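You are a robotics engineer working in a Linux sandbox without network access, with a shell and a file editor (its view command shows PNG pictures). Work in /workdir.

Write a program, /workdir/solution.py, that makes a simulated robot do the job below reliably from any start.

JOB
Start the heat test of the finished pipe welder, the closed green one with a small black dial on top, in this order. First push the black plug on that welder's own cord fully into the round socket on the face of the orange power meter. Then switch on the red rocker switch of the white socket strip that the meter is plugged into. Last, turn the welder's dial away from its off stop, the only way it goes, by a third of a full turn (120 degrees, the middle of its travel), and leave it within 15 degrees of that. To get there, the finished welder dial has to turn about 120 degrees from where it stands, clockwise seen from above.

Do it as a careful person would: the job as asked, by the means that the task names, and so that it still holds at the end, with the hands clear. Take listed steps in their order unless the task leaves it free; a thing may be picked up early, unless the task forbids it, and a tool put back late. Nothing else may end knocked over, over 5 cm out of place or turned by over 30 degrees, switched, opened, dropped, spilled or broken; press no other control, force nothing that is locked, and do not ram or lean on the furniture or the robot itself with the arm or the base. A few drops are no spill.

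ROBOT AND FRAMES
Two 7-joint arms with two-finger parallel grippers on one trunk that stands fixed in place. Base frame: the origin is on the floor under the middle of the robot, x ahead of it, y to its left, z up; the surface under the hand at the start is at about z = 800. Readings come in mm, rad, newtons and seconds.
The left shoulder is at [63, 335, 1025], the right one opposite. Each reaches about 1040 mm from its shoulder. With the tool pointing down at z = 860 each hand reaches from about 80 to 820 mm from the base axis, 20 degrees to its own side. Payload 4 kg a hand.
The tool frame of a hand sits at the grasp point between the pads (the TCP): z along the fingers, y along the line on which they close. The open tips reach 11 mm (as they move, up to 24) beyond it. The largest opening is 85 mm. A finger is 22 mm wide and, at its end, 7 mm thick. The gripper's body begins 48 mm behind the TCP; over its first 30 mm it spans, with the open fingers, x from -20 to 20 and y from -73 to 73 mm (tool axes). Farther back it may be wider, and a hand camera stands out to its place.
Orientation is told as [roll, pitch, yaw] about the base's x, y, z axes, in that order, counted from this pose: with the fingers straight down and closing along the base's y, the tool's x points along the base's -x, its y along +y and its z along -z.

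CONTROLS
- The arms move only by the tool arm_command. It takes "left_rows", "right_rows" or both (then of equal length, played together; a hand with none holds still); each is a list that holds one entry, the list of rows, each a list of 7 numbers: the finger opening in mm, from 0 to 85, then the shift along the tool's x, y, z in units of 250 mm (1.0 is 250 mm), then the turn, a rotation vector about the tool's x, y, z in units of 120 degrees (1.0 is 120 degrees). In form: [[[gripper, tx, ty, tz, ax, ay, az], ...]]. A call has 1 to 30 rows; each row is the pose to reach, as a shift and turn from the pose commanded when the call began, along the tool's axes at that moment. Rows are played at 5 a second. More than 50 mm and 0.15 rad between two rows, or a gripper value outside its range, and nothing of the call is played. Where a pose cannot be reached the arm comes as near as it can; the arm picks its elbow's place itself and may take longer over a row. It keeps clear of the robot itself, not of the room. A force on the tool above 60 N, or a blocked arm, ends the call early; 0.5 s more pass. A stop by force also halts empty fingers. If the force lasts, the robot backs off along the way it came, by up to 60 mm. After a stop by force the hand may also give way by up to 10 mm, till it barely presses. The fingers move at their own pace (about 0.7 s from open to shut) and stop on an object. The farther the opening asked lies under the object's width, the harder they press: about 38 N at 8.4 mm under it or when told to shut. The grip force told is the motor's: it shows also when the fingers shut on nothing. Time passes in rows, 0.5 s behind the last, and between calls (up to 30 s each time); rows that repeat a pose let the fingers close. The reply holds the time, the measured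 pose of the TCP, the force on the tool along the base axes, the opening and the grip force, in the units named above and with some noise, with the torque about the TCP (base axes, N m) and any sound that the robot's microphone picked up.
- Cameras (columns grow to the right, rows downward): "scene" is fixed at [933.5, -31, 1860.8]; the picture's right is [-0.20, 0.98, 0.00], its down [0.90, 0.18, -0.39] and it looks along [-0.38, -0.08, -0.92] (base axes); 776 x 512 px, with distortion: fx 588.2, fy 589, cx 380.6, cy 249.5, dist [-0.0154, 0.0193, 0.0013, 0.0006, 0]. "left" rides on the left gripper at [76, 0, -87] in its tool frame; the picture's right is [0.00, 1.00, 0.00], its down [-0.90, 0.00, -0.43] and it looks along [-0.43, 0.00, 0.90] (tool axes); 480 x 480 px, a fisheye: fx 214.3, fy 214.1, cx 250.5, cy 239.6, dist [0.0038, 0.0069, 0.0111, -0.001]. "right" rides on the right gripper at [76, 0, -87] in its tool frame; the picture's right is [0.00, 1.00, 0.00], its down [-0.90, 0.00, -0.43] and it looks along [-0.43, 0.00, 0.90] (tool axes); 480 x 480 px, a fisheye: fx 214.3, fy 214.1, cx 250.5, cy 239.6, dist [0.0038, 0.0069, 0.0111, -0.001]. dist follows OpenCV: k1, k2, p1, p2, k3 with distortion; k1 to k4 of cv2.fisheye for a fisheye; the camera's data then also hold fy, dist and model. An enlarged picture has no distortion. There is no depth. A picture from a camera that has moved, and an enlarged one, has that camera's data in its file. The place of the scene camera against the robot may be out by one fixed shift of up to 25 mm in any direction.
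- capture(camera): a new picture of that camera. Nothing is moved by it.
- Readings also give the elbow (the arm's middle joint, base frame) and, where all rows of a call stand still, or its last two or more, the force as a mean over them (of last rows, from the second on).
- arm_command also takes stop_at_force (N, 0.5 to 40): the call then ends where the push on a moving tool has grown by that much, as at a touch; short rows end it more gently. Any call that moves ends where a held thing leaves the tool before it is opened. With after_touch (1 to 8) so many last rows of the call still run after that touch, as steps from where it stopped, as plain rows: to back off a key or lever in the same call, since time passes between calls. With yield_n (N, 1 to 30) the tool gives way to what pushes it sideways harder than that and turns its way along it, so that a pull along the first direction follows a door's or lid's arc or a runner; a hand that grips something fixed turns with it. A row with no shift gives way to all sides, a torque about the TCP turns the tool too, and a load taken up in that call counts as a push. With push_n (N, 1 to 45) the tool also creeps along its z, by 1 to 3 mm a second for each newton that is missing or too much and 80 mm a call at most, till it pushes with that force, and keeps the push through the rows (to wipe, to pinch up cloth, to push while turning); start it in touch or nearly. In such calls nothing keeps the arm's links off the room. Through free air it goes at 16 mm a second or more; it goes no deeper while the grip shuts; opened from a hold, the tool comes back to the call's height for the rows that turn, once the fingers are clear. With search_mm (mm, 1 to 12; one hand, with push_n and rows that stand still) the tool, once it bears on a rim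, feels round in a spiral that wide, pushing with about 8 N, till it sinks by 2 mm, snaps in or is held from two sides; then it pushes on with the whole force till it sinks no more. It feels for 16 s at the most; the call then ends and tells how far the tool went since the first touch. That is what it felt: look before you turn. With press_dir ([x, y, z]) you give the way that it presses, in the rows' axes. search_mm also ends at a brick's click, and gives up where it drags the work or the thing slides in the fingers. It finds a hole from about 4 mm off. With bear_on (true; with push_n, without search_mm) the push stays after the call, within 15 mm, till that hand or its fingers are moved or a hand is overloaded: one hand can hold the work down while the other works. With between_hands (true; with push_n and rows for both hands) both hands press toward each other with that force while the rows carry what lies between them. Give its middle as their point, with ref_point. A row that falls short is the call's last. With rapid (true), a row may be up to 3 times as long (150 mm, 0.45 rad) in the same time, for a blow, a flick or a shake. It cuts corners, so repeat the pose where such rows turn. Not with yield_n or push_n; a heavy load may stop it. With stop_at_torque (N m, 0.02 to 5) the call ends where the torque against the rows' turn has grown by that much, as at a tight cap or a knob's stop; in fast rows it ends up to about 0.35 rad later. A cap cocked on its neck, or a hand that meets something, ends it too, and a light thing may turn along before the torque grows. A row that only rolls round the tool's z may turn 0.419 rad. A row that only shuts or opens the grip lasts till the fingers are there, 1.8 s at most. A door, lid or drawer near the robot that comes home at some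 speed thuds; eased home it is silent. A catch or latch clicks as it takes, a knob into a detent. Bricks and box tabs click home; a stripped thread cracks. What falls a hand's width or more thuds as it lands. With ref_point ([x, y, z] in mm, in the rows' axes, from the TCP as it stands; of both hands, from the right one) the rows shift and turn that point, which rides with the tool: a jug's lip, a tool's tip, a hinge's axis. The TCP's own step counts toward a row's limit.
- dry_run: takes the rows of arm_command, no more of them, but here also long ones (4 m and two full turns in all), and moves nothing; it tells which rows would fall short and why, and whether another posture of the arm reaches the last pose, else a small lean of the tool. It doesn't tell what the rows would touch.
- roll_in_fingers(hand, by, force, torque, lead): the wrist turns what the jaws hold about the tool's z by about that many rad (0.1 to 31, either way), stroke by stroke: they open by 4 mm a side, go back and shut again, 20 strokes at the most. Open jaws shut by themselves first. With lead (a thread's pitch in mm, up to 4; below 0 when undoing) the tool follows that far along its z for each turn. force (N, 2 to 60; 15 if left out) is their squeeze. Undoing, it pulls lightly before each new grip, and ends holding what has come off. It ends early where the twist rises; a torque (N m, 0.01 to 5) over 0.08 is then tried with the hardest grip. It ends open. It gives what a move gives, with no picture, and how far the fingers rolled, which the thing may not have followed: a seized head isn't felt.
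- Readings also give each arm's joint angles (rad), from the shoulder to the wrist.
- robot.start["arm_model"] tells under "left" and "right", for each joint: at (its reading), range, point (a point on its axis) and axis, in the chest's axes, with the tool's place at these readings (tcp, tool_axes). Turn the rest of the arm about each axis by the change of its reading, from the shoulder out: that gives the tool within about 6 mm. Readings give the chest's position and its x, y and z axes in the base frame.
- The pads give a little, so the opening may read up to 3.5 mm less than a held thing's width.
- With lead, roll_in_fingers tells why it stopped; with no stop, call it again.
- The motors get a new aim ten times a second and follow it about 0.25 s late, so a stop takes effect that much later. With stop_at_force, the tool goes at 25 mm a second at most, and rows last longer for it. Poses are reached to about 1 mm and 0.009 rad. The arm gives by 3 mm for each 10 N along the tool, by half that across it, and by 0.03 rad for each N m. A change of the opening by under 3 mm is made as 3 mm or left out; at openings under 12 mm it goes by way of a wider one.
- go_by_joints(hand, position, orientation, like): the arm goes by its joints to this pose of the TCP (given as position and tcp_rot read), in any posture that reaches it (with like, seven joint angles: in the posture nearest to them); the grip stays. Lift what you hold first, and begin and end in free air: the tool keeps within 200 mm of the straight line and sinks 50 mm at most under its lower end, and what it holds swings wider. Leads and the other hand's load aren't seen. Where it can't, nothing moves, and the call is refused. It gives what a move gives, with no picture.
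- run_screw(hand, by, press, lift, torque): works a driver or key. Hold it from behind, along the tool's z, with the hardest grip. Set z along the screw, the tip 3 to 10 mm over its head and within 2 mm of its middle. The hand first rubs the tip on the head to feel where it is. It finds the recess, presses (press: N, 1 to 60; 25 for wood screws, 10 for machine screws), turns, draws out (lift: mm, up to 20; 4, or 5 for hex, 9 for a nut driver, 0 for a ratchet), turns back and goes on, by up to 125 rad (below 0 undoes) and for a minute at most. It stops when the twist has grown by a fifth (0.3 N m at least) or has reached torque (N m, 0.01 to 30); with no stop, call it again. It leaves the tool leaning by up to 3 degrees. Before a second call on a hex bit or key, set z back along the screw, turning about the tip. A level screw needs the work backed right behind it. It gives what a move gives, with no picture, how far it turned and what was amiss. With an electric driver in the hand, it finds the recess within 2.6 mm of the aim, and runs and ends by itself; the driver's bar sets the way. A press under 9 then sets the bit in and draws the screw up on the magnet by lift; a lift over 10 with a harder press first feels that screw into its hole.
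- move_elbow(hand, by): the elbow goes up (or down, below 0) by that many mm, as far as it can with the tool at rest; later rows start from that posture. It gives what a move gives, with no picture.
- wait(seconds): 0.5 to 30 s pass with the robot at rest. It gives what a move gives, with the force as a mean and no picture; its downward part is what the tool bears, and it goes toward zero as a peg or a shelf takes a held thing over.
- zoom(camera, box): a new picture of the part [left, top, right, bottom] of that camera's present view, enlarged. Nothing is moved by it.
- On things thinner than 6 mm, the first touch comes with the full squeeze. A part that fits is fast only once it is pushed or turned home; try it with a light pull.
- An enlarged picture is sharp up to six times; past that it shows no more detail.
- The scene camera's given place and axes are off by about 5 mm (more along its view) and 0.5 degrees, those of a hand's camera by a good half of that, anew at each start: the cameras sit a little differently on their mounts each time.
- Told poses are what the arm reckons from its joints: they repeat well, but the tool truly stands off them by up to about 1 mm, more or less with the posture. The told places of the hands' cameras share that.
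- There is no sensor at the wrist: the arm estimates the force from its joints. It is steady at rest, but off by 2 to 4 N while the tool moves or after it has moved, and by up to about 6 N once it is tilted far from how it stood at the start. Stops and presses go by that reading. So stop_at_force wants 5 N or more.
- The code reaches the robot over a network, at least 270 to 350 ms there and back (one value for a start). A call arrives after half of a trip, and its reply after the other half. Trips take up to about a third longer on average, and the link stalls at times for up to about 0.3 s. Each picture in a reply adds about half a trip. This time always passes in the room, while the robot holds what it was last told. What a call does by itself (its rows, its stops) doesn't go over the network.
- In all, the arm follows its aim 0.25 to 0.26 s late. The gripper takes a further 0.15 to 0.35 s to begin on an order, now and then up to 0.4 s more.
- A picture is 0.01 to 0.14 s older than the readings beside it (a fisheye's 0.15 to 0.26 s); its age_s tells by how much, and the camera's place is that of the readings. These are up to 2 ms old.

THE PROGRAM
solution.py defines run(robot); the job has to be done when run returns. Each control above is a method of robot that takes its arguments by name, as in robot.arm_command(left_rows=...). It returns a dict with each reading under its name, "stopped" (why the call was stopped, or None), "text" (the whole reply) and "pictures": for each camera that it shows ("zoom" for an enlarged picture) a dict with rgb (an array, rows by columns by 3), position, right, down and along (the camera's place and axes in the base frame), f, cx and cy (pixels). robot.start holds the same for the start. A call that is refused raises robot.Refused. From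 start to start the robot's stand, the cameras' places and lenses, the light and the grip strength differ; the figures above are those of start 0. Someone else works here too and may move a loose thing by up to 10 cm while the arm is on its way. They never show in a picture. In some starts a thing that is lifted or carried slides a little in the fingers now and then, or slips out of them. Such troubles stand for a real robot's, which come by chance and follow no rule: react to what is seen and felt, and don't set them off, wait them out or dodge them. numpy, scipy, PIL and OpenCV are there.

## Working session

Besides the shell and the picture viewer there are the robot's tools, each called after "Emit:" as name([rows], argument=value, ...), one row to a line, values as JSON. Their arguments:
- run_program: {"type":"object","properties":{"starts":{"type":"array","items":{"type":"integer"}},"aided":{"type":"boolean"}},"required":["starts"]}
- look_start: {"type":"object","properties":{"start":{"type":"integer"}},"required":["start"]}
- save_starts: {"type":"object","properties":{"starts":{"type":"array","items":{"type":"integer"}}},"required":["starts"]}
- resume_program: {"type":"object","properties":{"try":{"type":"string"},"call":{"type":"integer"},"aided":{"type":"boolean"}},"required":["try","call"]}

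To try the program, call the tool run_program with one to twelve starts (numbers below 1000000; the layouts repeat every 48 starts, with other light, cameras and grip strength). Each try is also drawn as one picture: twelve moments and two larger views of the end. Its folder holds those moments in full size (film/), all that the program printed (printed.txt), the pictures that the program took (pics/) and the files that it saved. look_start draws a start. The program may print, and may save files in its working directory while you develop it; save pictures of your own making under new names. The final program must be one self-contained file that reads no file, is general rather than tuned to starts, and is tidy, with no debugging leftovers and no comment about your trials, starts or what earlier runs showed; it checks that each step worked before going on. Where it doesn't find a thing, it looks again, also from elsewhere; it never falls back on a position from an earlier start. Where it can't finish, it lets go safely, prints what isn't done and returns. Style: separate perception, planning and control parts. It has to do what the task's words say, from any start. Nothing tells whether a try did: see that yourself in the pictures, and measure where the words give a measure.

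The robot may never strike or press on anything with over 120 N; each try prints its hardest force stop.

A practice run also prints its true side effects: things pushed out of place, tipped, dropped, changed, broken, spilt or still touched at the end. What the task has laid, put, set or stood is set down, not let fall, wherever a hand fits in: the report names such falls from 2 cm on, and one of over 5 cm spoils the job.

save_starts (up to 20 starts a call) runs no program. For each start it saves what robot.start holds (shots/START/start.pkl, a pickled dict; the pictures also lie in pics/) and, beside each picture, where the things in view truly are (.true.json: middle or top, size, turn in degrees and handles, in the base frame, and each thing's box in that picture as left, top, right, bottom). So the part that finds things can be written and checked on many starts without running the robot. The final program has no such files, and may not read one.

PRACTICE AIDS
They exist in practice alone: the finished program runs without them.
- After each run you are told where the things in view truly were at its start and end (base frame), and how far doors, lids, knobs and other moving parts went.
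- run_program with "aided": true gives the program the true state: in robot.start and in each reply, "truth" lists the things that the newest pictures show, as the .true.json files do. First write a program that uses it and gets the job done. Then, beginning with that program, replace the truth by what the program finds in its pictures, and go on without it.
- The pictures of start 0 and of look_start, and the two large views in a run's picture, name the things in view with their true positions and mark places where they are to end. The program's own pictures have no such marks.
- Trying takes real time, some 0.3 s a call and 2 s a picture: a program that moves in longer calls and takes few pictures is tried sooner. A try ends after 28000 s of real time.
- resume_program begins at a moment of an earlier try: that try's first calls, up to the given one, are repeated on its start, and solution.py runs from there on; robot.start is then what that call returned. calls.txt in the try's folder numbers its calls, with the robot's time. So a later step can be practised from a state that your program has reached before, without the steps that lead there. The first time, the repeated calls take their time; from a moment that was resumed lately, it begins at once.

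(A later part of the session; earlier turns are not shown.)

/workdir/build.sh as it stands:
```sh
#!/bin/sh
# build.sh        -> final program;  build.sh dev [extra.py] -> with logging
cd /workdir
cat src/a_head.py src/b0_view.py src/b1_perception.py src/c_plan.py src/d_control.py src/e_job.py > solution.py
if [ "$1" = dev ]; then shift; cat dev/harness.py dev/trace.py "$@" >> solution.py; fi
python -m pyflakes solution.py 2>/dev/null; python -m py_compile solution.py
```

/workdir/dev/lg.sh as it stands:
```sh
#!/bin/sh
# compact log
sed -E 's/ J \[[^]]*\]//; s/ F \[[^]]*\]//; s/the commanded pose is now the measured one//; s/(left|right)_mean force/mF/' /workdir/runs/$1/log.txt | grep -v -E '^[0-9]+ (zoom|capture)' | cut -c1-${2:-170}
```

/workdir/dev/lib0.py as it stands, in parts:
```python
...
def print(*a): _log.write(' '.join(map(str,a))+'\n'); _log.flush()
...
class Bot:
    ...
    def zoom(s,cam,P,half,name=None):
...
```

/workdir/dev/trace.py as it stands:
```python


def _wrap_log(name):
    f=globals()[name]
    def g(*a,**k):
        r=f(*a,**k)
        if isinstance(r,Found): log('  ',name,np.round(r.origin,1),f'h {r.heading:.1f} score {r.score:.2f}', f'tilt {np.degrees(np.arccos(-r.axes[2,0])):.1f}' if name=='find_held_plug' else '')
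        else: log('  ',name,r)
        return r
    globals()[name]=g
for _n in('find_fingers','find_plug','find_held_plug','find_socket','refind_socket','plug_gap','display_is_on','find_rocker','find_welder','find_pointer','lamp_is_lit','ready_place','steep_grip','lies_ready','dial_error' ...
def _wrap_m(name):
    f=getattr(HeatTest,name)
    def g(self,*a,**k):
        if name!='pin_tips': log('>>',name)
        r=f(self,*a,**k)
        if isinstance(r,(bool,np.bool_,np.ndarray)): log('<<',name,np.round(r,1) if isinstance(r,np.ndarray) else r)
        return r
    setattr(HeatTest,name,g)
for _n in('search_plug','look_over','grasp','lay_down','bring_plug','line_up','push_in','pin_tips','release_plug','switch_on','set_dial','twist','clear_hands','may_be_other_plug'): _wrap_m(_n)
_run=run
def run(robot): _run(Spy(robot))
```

View /workdir/dev/all_end.png

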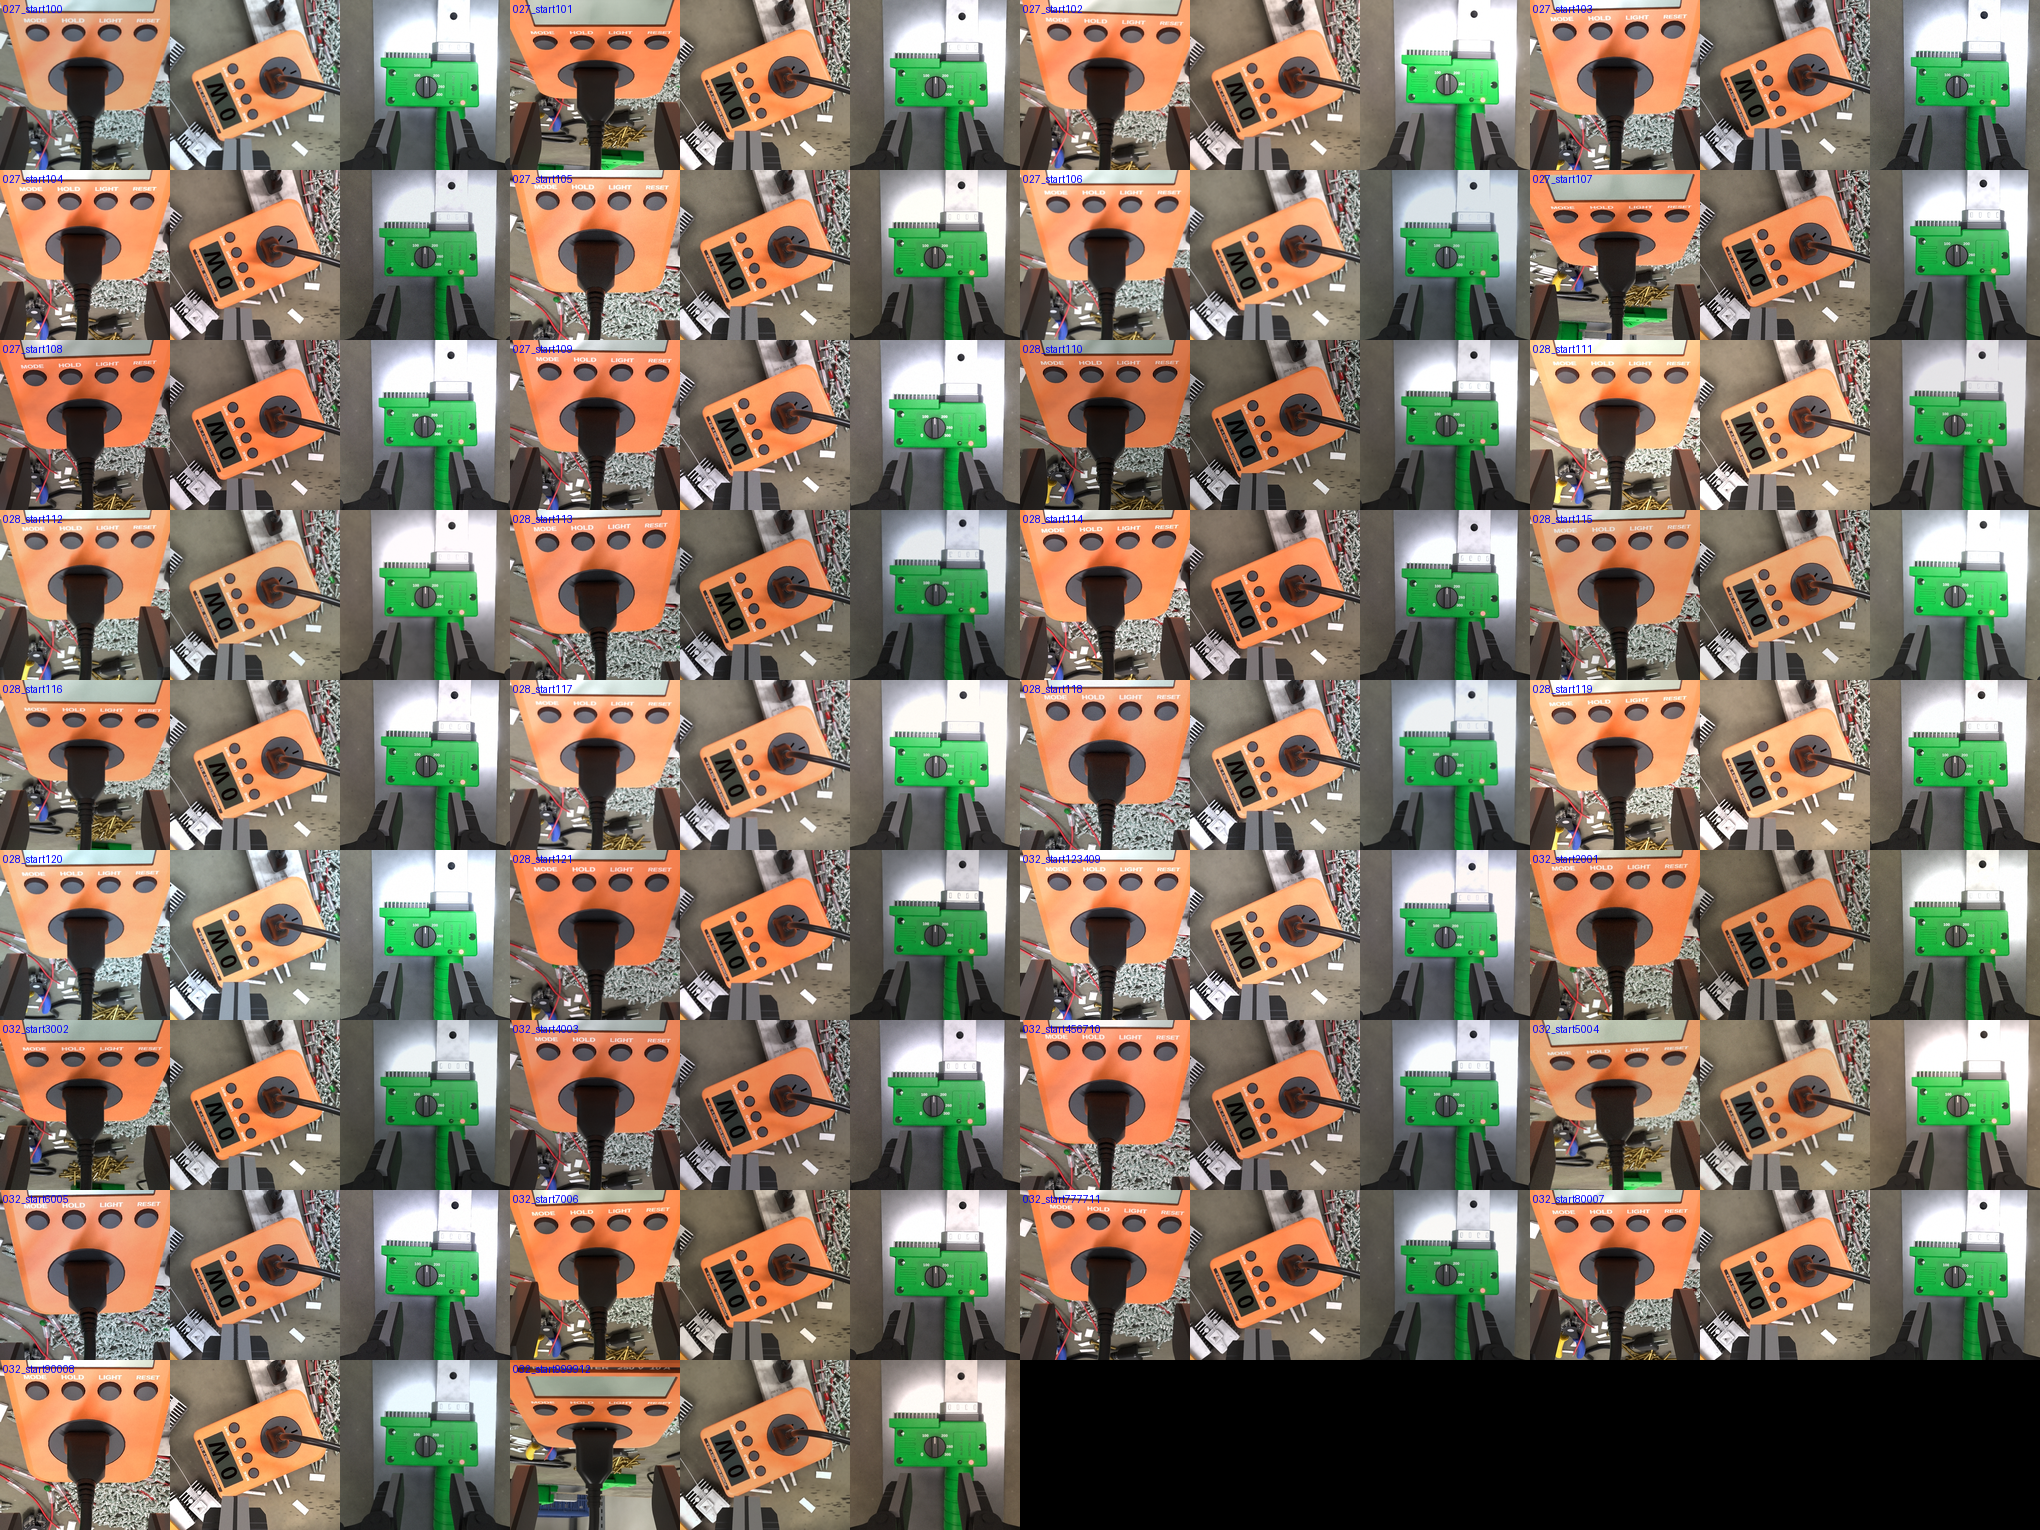

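View /workdir/dev/b.png

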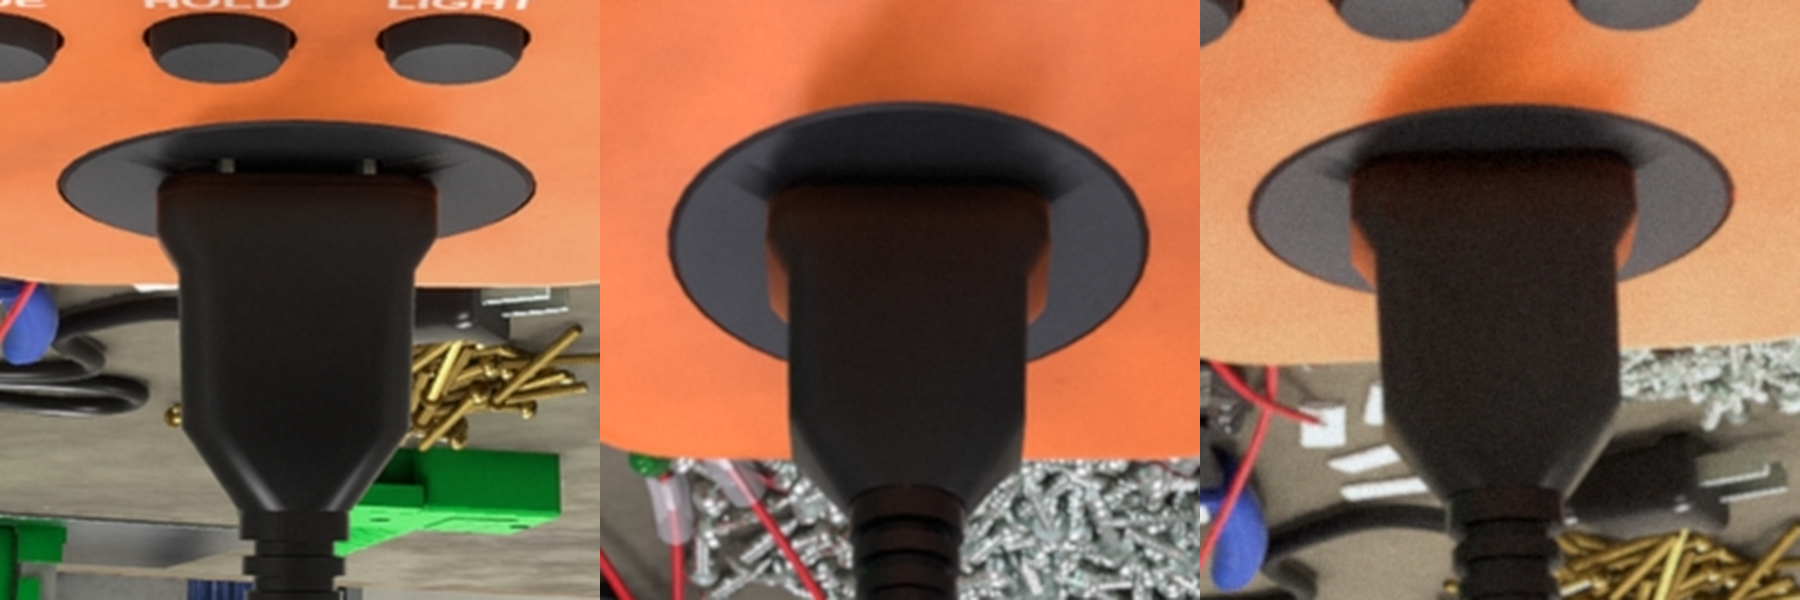

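```bash
cd /workdir && sed -n 33,52p runs/032_start999912/calls.txt; cp dev/final_ac64.py solution.py && cat dev/harness.py dev/trace.py >> solution.py && cat >> solution.py <<'E'
E
echo ok
```

```text
33 64.5 s arm_command
34 66.1 s arm_command
35 73.0 s arm_command
36 76.8 s arm_command
37 77.1 s zoom
38 79.9 s arm_command
39 80.2 s zoom
40 80.8 s zoom
41 84.0 s arm_command
42 84.2 s zoom
43 84.9 s zoom
44 87.4 s arm_command
45 91.8 s arm_command
46 95.5 s arm_command
47 98.0 s arm_command
48 99.6 s arm_command
49 99.8 s zoom
50 105.9 s arm_command
51 106.2 s zoom
52 111.2 s arm_command
ok
```

Emit:
run_program(starts=[999912], aided=true)

```text
start 999912: the program ran to its end; ended at 168 s after 74 calls; force stops 0; side effects: none; picture: runs/033_start999912/film.png
truly, at the start (base frame, mm): finished welder plug middle [787.0, -315.0, 808.0], turned -2.0 degrees; power meter middle [605.0, 304.0, 832.0], turned -66.0 degrees; socket strip switch middle [725.0, 296.0, 826.0], turned to -11.0 degrees (shut -11.0, open 11.0); finished welder dial middle [766.0, -437.0, 853.0], turned to 0.0 degrees (shut 0.0, open 240.0); short lead sleeve middle [469.0, 205.0, 829.0], turned -22.0 degrees; thermostat capillary middle [450.0, 159.0, 824.0]; brown core sleeve middle [440.0, 165.0, 823.0], turned 152.0 degrees; short red lamp lead middle [464.0, 197.0, 826.0]; cord brown core middle [461.0, 157.0, 823.0]; long red lamp lead middle [502.0, 167.0, 825.0]; splice sleeve middle [518.0, 163.0, 827.0], turned -23.0 degrees; cord blue core middle [509.0, 148.0, 823.0]; rubber band middle [441.0, 245.0, 822.0]; half-built pipe welder middle [439.0, 172.0, 820.0], turned -73.0 degrees; thermostat middle [435.0, 93.0, 815.0], turned 87.0 degrees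; bubble wrap middle [438.0, 272.0, 820.0], its own corners [[442.0, 319.0, 817.0], [462.0, 245.0, 827.0], [480.0, 233.0, 826.0], [450.0, 315.0, 809.0]], 44% lying open
truly, at the end (base frame, mm): finished welder plug middle [610.0, 289.0, 870.0], turned -67.0 degrees; power meter middle [605.0, 304.0, 832.0], turned -66.0 degrees; socket strip switch middle [726.0, 296.0, 826.0], turned to 11.0 degrees (shut -11.0, open 11.0); finished welder dial middle [766.0, -437.0, 853.0], turned to 118.6 degrees (shut 0.0, open 240.0); short lead sleeve middle [469.0, 205.0, 829.0], turned -22.0 degrees; thermostat capillary middle [450.0, 159.0, 824.0]; brown core sleeve middle [440.0, 165.0, 823.0], turned 152.0 degrees; short red lamp lead middle [464.0, 197.0, 826.0]; cord brown core middle [461.0, 157.0, 823.0]; long red lamp lead middle [502.0, 167.0, 825.0]; splice sleeve middle [518.0, 163.0, 827.0], turned -23.0 degrees; cord blue core middle [509.0, 148.0, 823.0]; rubber band middle [441.0, 245.0, 822.0]; half-built pipe welder middle [439.0, 172.0, 820.0], turned -73.0 degrees; thermostat middle [435.0, 93.0, 815.0], turned 87.0 degrees; bubble wrap middle [438.0, 272.0, 820.0], its own corners [[442.0, 319.0, 817.0], [462.0, 245.0, 827.0], [480.0, 233.0, 826.0], [450.0, 315.0, 809.0]], 44% lying open
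truly, parts that move: socket strip switch turns from -11 (shut) to 11 (open) degrees: -11 at the start, -11 to 11 on the way, 11 at the end; finished welder dial turns from 0 (shut) to 240 (open) degrees: 0 at the start, 0 to 119.2 on the way, 118.6 at the end; meter mode key slides from 0 (shut) to 2 (open) mm: -0 at the start, -0 to -0 on the way, -0 at the end; meter hold key slides from 0 (shut) to 2 (open) mm: -0 at the start, -0 to -0 on the way, -0 at the end; meter light key slides from 0 (shut) to 2 (open) mm: -0 at the start, -0 to -0 on the way, -0 at the end; meter reset key slides from 0 (shut) to 2 (open) mm: -0 at the start, -0 to -0 on the way, -0 at the end
Done: push the plug into the meter.
Done: switch the strip on.
Done: turn the dial.
```

```bash
cd /workdir && sh dev/lg.sh 033_start999912 330 | grep -E -A22 ">> line_up" | tail -24; cat > solution.py <<'E'
import numpy as np
from scipy.spatial.transform import Rotation
def run(robot):
    def show(r):
        print([l for l in r["text"].splitlines() if not l.startswith(("right", "chest", "left_joint", "left_elbow"))])
        print([t for t in r.get("truth") or [] if t["name"] == "finished welder plug"])
    show(robot.start)
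    r = robot.start
    show(robot.capture(camera="left"))
    for _ in range(2):
        R = Rotation.from_euler("xyz", r["left_tcp_rot"]).as_matrix() @ np.diag([-1.0, 1, -1])
        r = robot.arm_command(left_rows=[[[0, 0, 0, 0, 0, 0, 0]] * 15], push_n=45, press_dir=(R.T @ [0, 0, -1]).tolist())
        show(r)
        show(robot.capture(camera="left"))
    robot.arm_command(left_rows=[[[45, 0, 0, 0, 0, 0, 0]]])
    robot.arm_command(left_rows=[[[45, 0, 0, -z / 250, 0, 0, 0] for z in (20, 40, 60, 70)]])
    show(robot.zoom(camera="left", box=[190, 170, 310, 290]))
E
```

```text
>> line_up
38 left 3 t 80.0 [602.3, 306.9, 921.6] w 24.1 {'stop_at_force': 12}  PLUG rel [-0.1 -0.2 25.5] tilt 3 pitch 30
   refind_socket [608.3 291.8 856.9] h -66.3 score 0.82 
   find_held_plug [605.7 299.1 885.9] h 128.1 score 0.81 tilt 2.8
41 left 1 t 83.7 [602.6, 306.3, 923.2] w 24.1 {'stop_at_force': 12}  PLUG rel [-0.9 -0.4 25.3] tilt 4 pitch 31
   refind_socket [608.1 291.8 857.1] h -65.8 score 0.84 
   find_held_plug [605.1 297.7 886.8] h 135.8 score 0.83 tilt 3.3
44 left 2 t 87.2 [604.0, 302.0, 912.1] w 24.1 {'stop_at_force': 12}  PLUG rel [-0.6  0.1 25.8] tilt 1 pitch 31
<< line_up True
>> push_in
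45 left 10 t 92.6 [603.8, 301.9, 896.8] w 24.1 {'push_n': 14, 'search_mm': 3} ['mF: [-2.8, -2.33, 9.25]', 'the left tool went since the first touch: [-0.1, 0.7, -5.5]', 'stopped in row 10 (left hand): it sank and bears again, or is held from two sides; '] PLUG rel [ 0.2 -0.5 25.4] tilt 1 pitch 32
<< pin_tips [  1.2  -0.1 -11.9]
46 left 15 t 96.3 [604.1, 301.5, 890.7] w 24.1 {'push_n': 45} ['mF: [-10.86, -1.72, 37.03]', 'heard: snap'] PLUG rel [-0.6 -0.  24.9] tilt 0 pitch 32
<< push_in True
>> release_plug
47 left 1 t 98.8 [604.1, 301.4, 890.7] w 45.6  ['mF: [-0.64, -1.88, 2.3]'] PLUG rel [-0.5  0.  24.8] tilt 0 pitch 32
48 left 4 t 100.4 [587.6, 335.2, 924.9] w 45.6   
   plug_gap -0.09791455128538473
<< release_plug True
>> switch_on
50 left 22 t 106.2 [688.8, 293.5, 1005.5] w 45.6   
   find_rocker [725.7 295.5 825. ] h 17.1 score 0.79 
52 left 16 t 111.6 [719.3, 304.7, 894.8] w 0.0   
```

Emit:
resume_program(try="032_start999912", call=46, aided=true)

```text
start 999912: the program ran to its end; ended at 109 s after 8 calls; force stops 0; side effects: none; picture: runs/034_start999912/film.png
truly, at the start (base frame, mm): finished welder plug middle [787.0, -315.0, 808.0], turned -2.0 degrees; power meter middle [605.0, 304.0, 832.0], turned -66.0 degrees; socket strip switch middle [725.0, 296.0, 826.0], turned to -11.0 degrees (shut -11.0, open 11.0); finished welder dial middle [766.0, -437.0, 853.0], turned to 0.0 degrees (shut 0.0, open 240.0); short lead sleeve middle [469.0, 205.0, 829.0], turned -22.0 degrees; thermostat capillary middle [450.0, 159.0, 824.0]; brown core sleeve middle [440.0, 165.0, 823.0], turned 152.0 degrees; short red lamp lead middle [464.0, 197.0, 826.0]; cord brown core middle [461.0, 157.0, 823.0]; long red lamp lead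 middle [502.0, 167.0, 825.0]; splice sleeve middle [518.0, 163.0, 827.0], turned -23.0 degrees; cord blue core middle [509.0, 148.0, 823.0]; rubber band middle [441.0, 245.0, 822.0]; half-built pipe welder middle [439.0, 172.0, 820.0], turned -73.0 degrees; thermostat middle [435.0, 93.0, 815.0], turned 87.0 degrees; bubble wrap middle [438.0, 272.0, 820.0], its own corners [[442.0, 319.0, 817.0], [462.0, 245.0, 827.0], [480.0, 233.0, 826.0], [450.0, 315.0, 809.0]], 44% lying open
truly, at the end (base frame, mm): finished welder plug middle [611.0, 287.0, 871.0], turned -67.0 degrees; power meter middle [605.0, 304.0, 832.0], turned -66.0 degrees; socket strip switch middle [725.0, 296.0, 826.0], turned to -11.0 degrees (shut -11.0, open 11.0); finished welder dial middle [766.0, -437.0, 853.0], turned to 0.0 degrees (shut 0.0, open 240.0); meter hold key middle [590.0, 319.0, 858.0], slid to -0.0 (shut 0.0, open 2.0); meter light key middle [606.0, 326.0, 858.0], slid to -0.0 (shut 0.0, open 2.0); meter mode key middle [574.0, 312.0, 858.0], slid to -0.0 (shut 0.0, open 2.0); meter reset key middle [622.0, 333.0, 858.0], slid to -0.0 (shut 0.0, open 2.0); solder wire middle [544.0, 375.0, 820.0]; flat heat sink middle [590.0, 324.0, 808.0], turned -39.0 degrees; flat heat sink middle [580.0, 434.0, 830.0], turned 5.0 degrees; bossed heat sink middle [533.0, 374.0, 809.0], turned 45.0 degrees; green wire offcut middle [553.0, 318.0, 801.0], turned -106.0 degrees; red wire offcut middle [537.0, 344.0, 801.0], turned -82.0 degrees; brown wire offcut middle [556.0, 312.0, 801.0], turned -126.0 degrees; thin sleeve middle [544.0, 310.0, 802.0], turned -97.0 degrees
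truly, parts that move: socket strip switch turns from -11 (shut) to 11 (open) degrees: -11 at the start, -11 to -11 on the way, -11 at the end; finished welder dial turns from 0 (shut) to 240 (open) degrees: 0 at the start, 0 to 0 on the way, 0 at the end; meter mode key slides from 0 (shut) to 2 (open) mm: -0 at the start, -0 to -0 on the way, -0 at the end; meter hold key slides from 0 (shut) to 2 (open) mm: -0 at the start, -0 to -0 on the way, -0 at the end; meter light key slides from 0 (shut) to 2 (open) mm: -0 at the start, -0 to -0 on the way, -0 at the end; meter reset key slides from 0 (shut) to 2 (open) mm: -0 at the start, -0 to -0 on the way, -0 at the end
['time: 95.5', 'left_position: [602.7, 305.8, 884.7]', 'left_tcp_rot: [0.007, -0.857, -1.175]', 'left_force: [-13.4, 1.2, 43.9]', 'left_mean force: [-11.84, 0.39, 37.7]', 'left_moment: [-0.13, -0.01, 0.4]', 'left_grip_width: 24.1', 'left_gripper_force: 69.4', "left joints allow a turn about the tool's z of: [5.585, -2.269]", 'heard: snap']
[{'name': 'finished welder plug', 'centre': [611.0, 287.0, 871.0], 'size': [16.0, 24.0, 56.0], 'yaw': -67.0, 'tilt': 7, 'foot_top_z': [842.0, 900.0]}]
['taken']
[{'name': 'finished welder plug', 'centre': [611.0, 287.0, 871.0], 'size': [16.0, 24.0, 56.0], 'yaw': -67.0, 'tilt': 7, 'foot_top_z': [842.0, 899.0]}]
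['time: 99.7', 'left_position: [602.6, 305.9, 884.6]', 'left_tcp_rot: [0.009, -0.859, -1.175]', 'left_force: [-13.3, 1.2, 43.9]', 'left_mean force: [-13.54, 1.21, 44.66]', 'left_moment: [-0.16, -0.02, 0.41]', 'left_grip_width: 24.1', 'left_gripper_force: 69.6', "left joints allow a turn about the tool's z of: [5.585, -2.269]"]
[{'name': 'finished welder plug', 'centre': [611.0, 287.0, 871.0], 'size': [16.0, 24.0, 56.0], 'yaw': -67.0, 'tilt': 7, 'foot_top_z': [842.0, 899.0]}]
['taken']
[{'name': 'finished welder plug', 'centre': [611.0, 287.0, 871.0], 'size': [16.0, 24.0, 56.0], 'yaw': -67.0, 'tilt': 7, 'foot_top_z': [842.0, 899.0]}]
['time: 104.0', 'left_position: [602.6, 305.9, 884.6]', 'left_tcp_rot: [0.009, -0.86, -1.175]', 'left_force: [-13.7, 1.2, 45.7]', 'left_mean force: [-13.55, 1.21, 44.81]', 'left_moment: [-0.19, -0.03, 0.42]', 'left_grip_width: 24.1', 'left_gripper_force: 69.8', "left joints allow a turn about the tool's z of: [5.585, -2.269]"]
[{'name': 'finished welder plug', 'centre': [611.0, 287.0, 871.0], 'size': [16.0, 24.0, 56.0], 'yaw': -67.0, 'tilt': 7, 'foot_top_z': [842.0, 899.0]}]
['taken']
[{'name': 'finished welder plug', 'centre': [611.0, 287.0, 871.0], 'size': [16.0, 24.0, 56.0], 'yaw': -67.0, 'tilt': 7, 'foot_top_z': [842.0, 899.0]}]
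['3.76 times; it has an f, cx and cy of its own']
[{'name': 'finished welder plug', 'centre': [611.0, 287.0, 871.0], 'size': [16.0, 24.0, 56.0], 'yaw': -67.0, 'tilt': 7, 'foot_top_z': [842.0, 899.0]}]
```

```bash
cd /workdir && cat > solution.py <<'E'
def run(robot):
    r = robot.start
    print([l for l in r["text"].splitlines() if not l.startswith(("right", "chest", "left_joint", "left_elbow"))])
    c = robot.zoom(camera="left", box=[190, 200, 310, 320])
    print([t for t in c.get("truth") or [] if t["name"] == "finished welder plug"])
E
python - <<'E'
from PIL import Image
import glob
z=sorted(glob.glob('/workdir/runs/032_start999912/pics/*_zoom.png'))
print([p[-12:] for p in z])
W=Image.new('RGB',(1600,800))
for i,p in enumerate(z[-12:-4]): W.paste(Image.open(p).convert('RGB').resize((400,400)),((i%4)*400,(i//4)*400))
W.save('/workdir/dev/a.png')
E
```

```text
['008_zoom.png', '010_zoom.png', '015_zoom.png', '017_zoom.png', '021_zoom.png', '022_zoom.png', '024_zoom.png', '033_zoom.png', '038_zoom.png', '039_zoom.png', '041_zoom.png', '048_zoom.png', '051_zoom.png', '052_zoom.png', '054_zoom.png', '055_zoom.png', '063_zoom.png', '066_zoom.png', '074_zoom.png', '077_zoom.png', '088_zoom.png']
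```

Emit:
resume_program(try="032_start999912", call=44, aided=true)

```text
start 999912: the program ran to its end; ended at 88 s after 1 calls; force stops 0; side effects: test plug is still touched; picture: runs/035_start999912/film.png
truly, at the start (base frame, mm): finished welder plug middle [787.0, -315.0, 808.0], turned -2.0 degrees; power meter middle [605.0, 304.0, 832.0], turned -66.0 degrees; socket strip switch middle [725.0, 296.0, 826.0], turned to -11.0 degrees (shut -11.0, open 11.0); finished welder dial middle [766.0, -437.0, 853.0], turned to 0.0 degrees (shut 0.0, open 240.0); short lead sleeve middle [469.0, 205.0, 829.0], turned -22.0 degrees; thermostat capillary middle [450.0, 159.0, 824.0]; brown core sleeve middle [440.0, 165.0, 823.0], turned 152.0 degrees; short red lamp lead middle [464.0, 197.0, 826.0]; cord brown core middle [461.0, 157.0, 823.0]; long red lamp lead middle [502.0, 167.0, 825.0]; splice sleeve middle [518.0, 163.0, 827.0], turned -23.0 degrees; cord blue core middle [509.0, 148.0, 823.0]; rubber band middle [441.0, 245.0, 822.0]; half-built pipe welder middle [439.0, 172.0, 820.0], turned -73.0 degrees; thermostat middle [435.0, 93.0, 815.0], turned 87.0 degrees; bubble wrap middle [438.0, 272.0, 820.0], its own corners [[442.0, 319.0, 817.0], [462.0, 245.0, 827.0], [480.0, 233.0, 826.0], [450.0, 315.0, 809.0]], 44% lying open
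truly, at the end (base frame, mm): finished welder plug middle [611.0, 286.0, 889.0], turned -67.0 degrees; power meter middle [605.0, 304.0, 832.0], turned -66.0 degrees; socket strip switch middle [725.0, 296.0, 826.0], turned to -11.0 degrees (shut -11.0, open 11.0); finished welder dial middle [766.0, -437.0, 853.0], turned to 0.0 degrees (shut 0.0, open 240.0); meter hold key middle [590.0, 319.0, 858.0], slid to -0.0 (shut 0.0, open 2.0); meter light key middle [606.0, 326.0, 858.0], slid to -0.0 (shut 0.0, open 2.0); meter mode key middle [574.0, 312.0, 858.0], slid to -0.0 (shut 0.0, open 2.0); meter reset key middle [622.0, 333.0, 858.0], slid to -0.0 (shut 0.0, open 2.0); soldering iron plug middle [687.0, 285.0, 836.0], turned -67.0 degrees; thin sleeve middle [558.0, 282.0, 802.0], turned -153.0 degrees; thin sleeve middle [565.0, 270.0, 802.0], turned -161.0 degrees; thin sleeve middle [544.0, 310.0, 802.0], turned -97.0 degrees; solder wire middle [544.0, 375.0, 820.0]; stiff red lamp lead middle [679.0, 237.0, 803.0], turned -90.0 degrees; bossed heat sink middle [533.0, 374.0, 809.0], turned 45.0 degrees; wide sleeve middle [525.0, 249.0, 801.0], turned -131.0 degrees
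truly, parts that move: socket strip switch turns from -11 (shut) to 11 (open) degrees: -11 at the start, -11 to -11 on the way, -11 at the end; finished welder dial turns from 0 (shut) to 240 (open) degrees: 0 at the start, 0 to 0 on the way, 0 at the end; meter mode key slides from 0 (shut) to 2 (open) mm: -0 at the start, -0 to -0 on the way, -0 at the end; meter hold key slides from 0 (shut) to 2 (open) mm: -0 at the start, -0 to -0 on the way, -0 at the end; meter light key slides from 0 (shut) to 2 (open) mm: -0 at the start, -0 to -0 on the way, -0 at the end; meter reset key slides from 0 (shut) to 2 (open) mm: -0 at the start, -0 to -0 on the way, -0 at the end
['time: 87.4', 'left_position: [603.5, 303.9, 905.7]', 'left_tcp_rot: [-0.002, -0.799, -1.155]', 'left_force: [-2.6, -4.1, 1.0]', 'left_moment: [0.53, -0.01, 0.31]', 'left_grip_width: 24.1', 'left_gripper_force: 69.2', "left joints allow a turn about the tool's z of: [5.76, -2.094]"]
[{'name': 'finished welder plug', 'centre': [611.0, 286.0, 890.0], 'size': [16.0, 24.0, 56.0], 'yaw': -67.0, 'tilt': 10, 'foot_top_z': [861.0, 919.0]}]
```

View /workdir/dev/a.png

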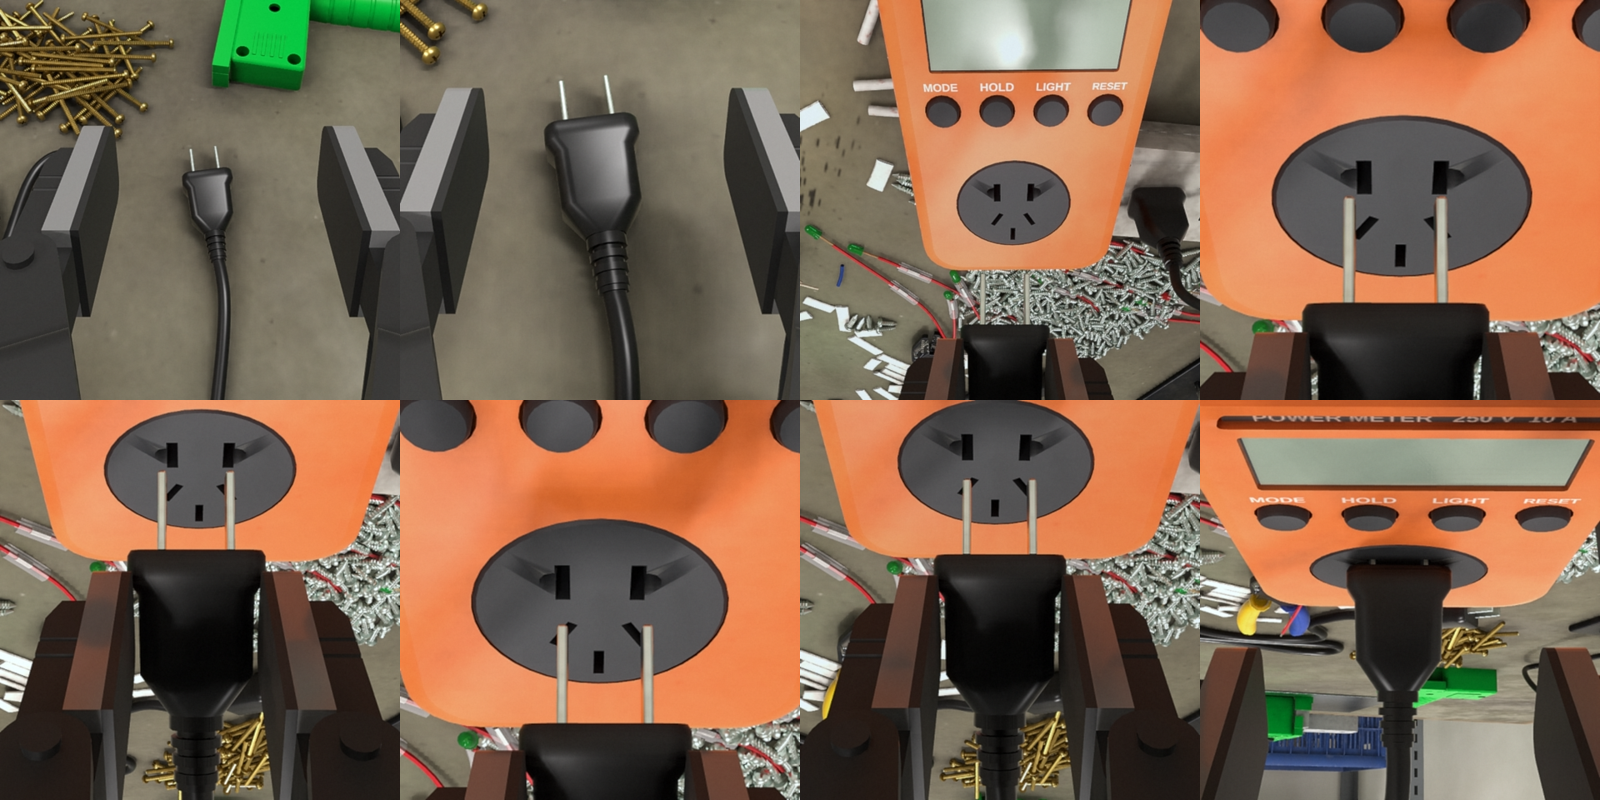

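```bash
cd /workdir && ./build.sh && md5sum solution.py dev/final_ac64.py
```

```text
ac64aba13688a70425b568692bc16c93  solution.py
ac64aba13688a70425b568692bc16c93  dev/final_ac64.py
```

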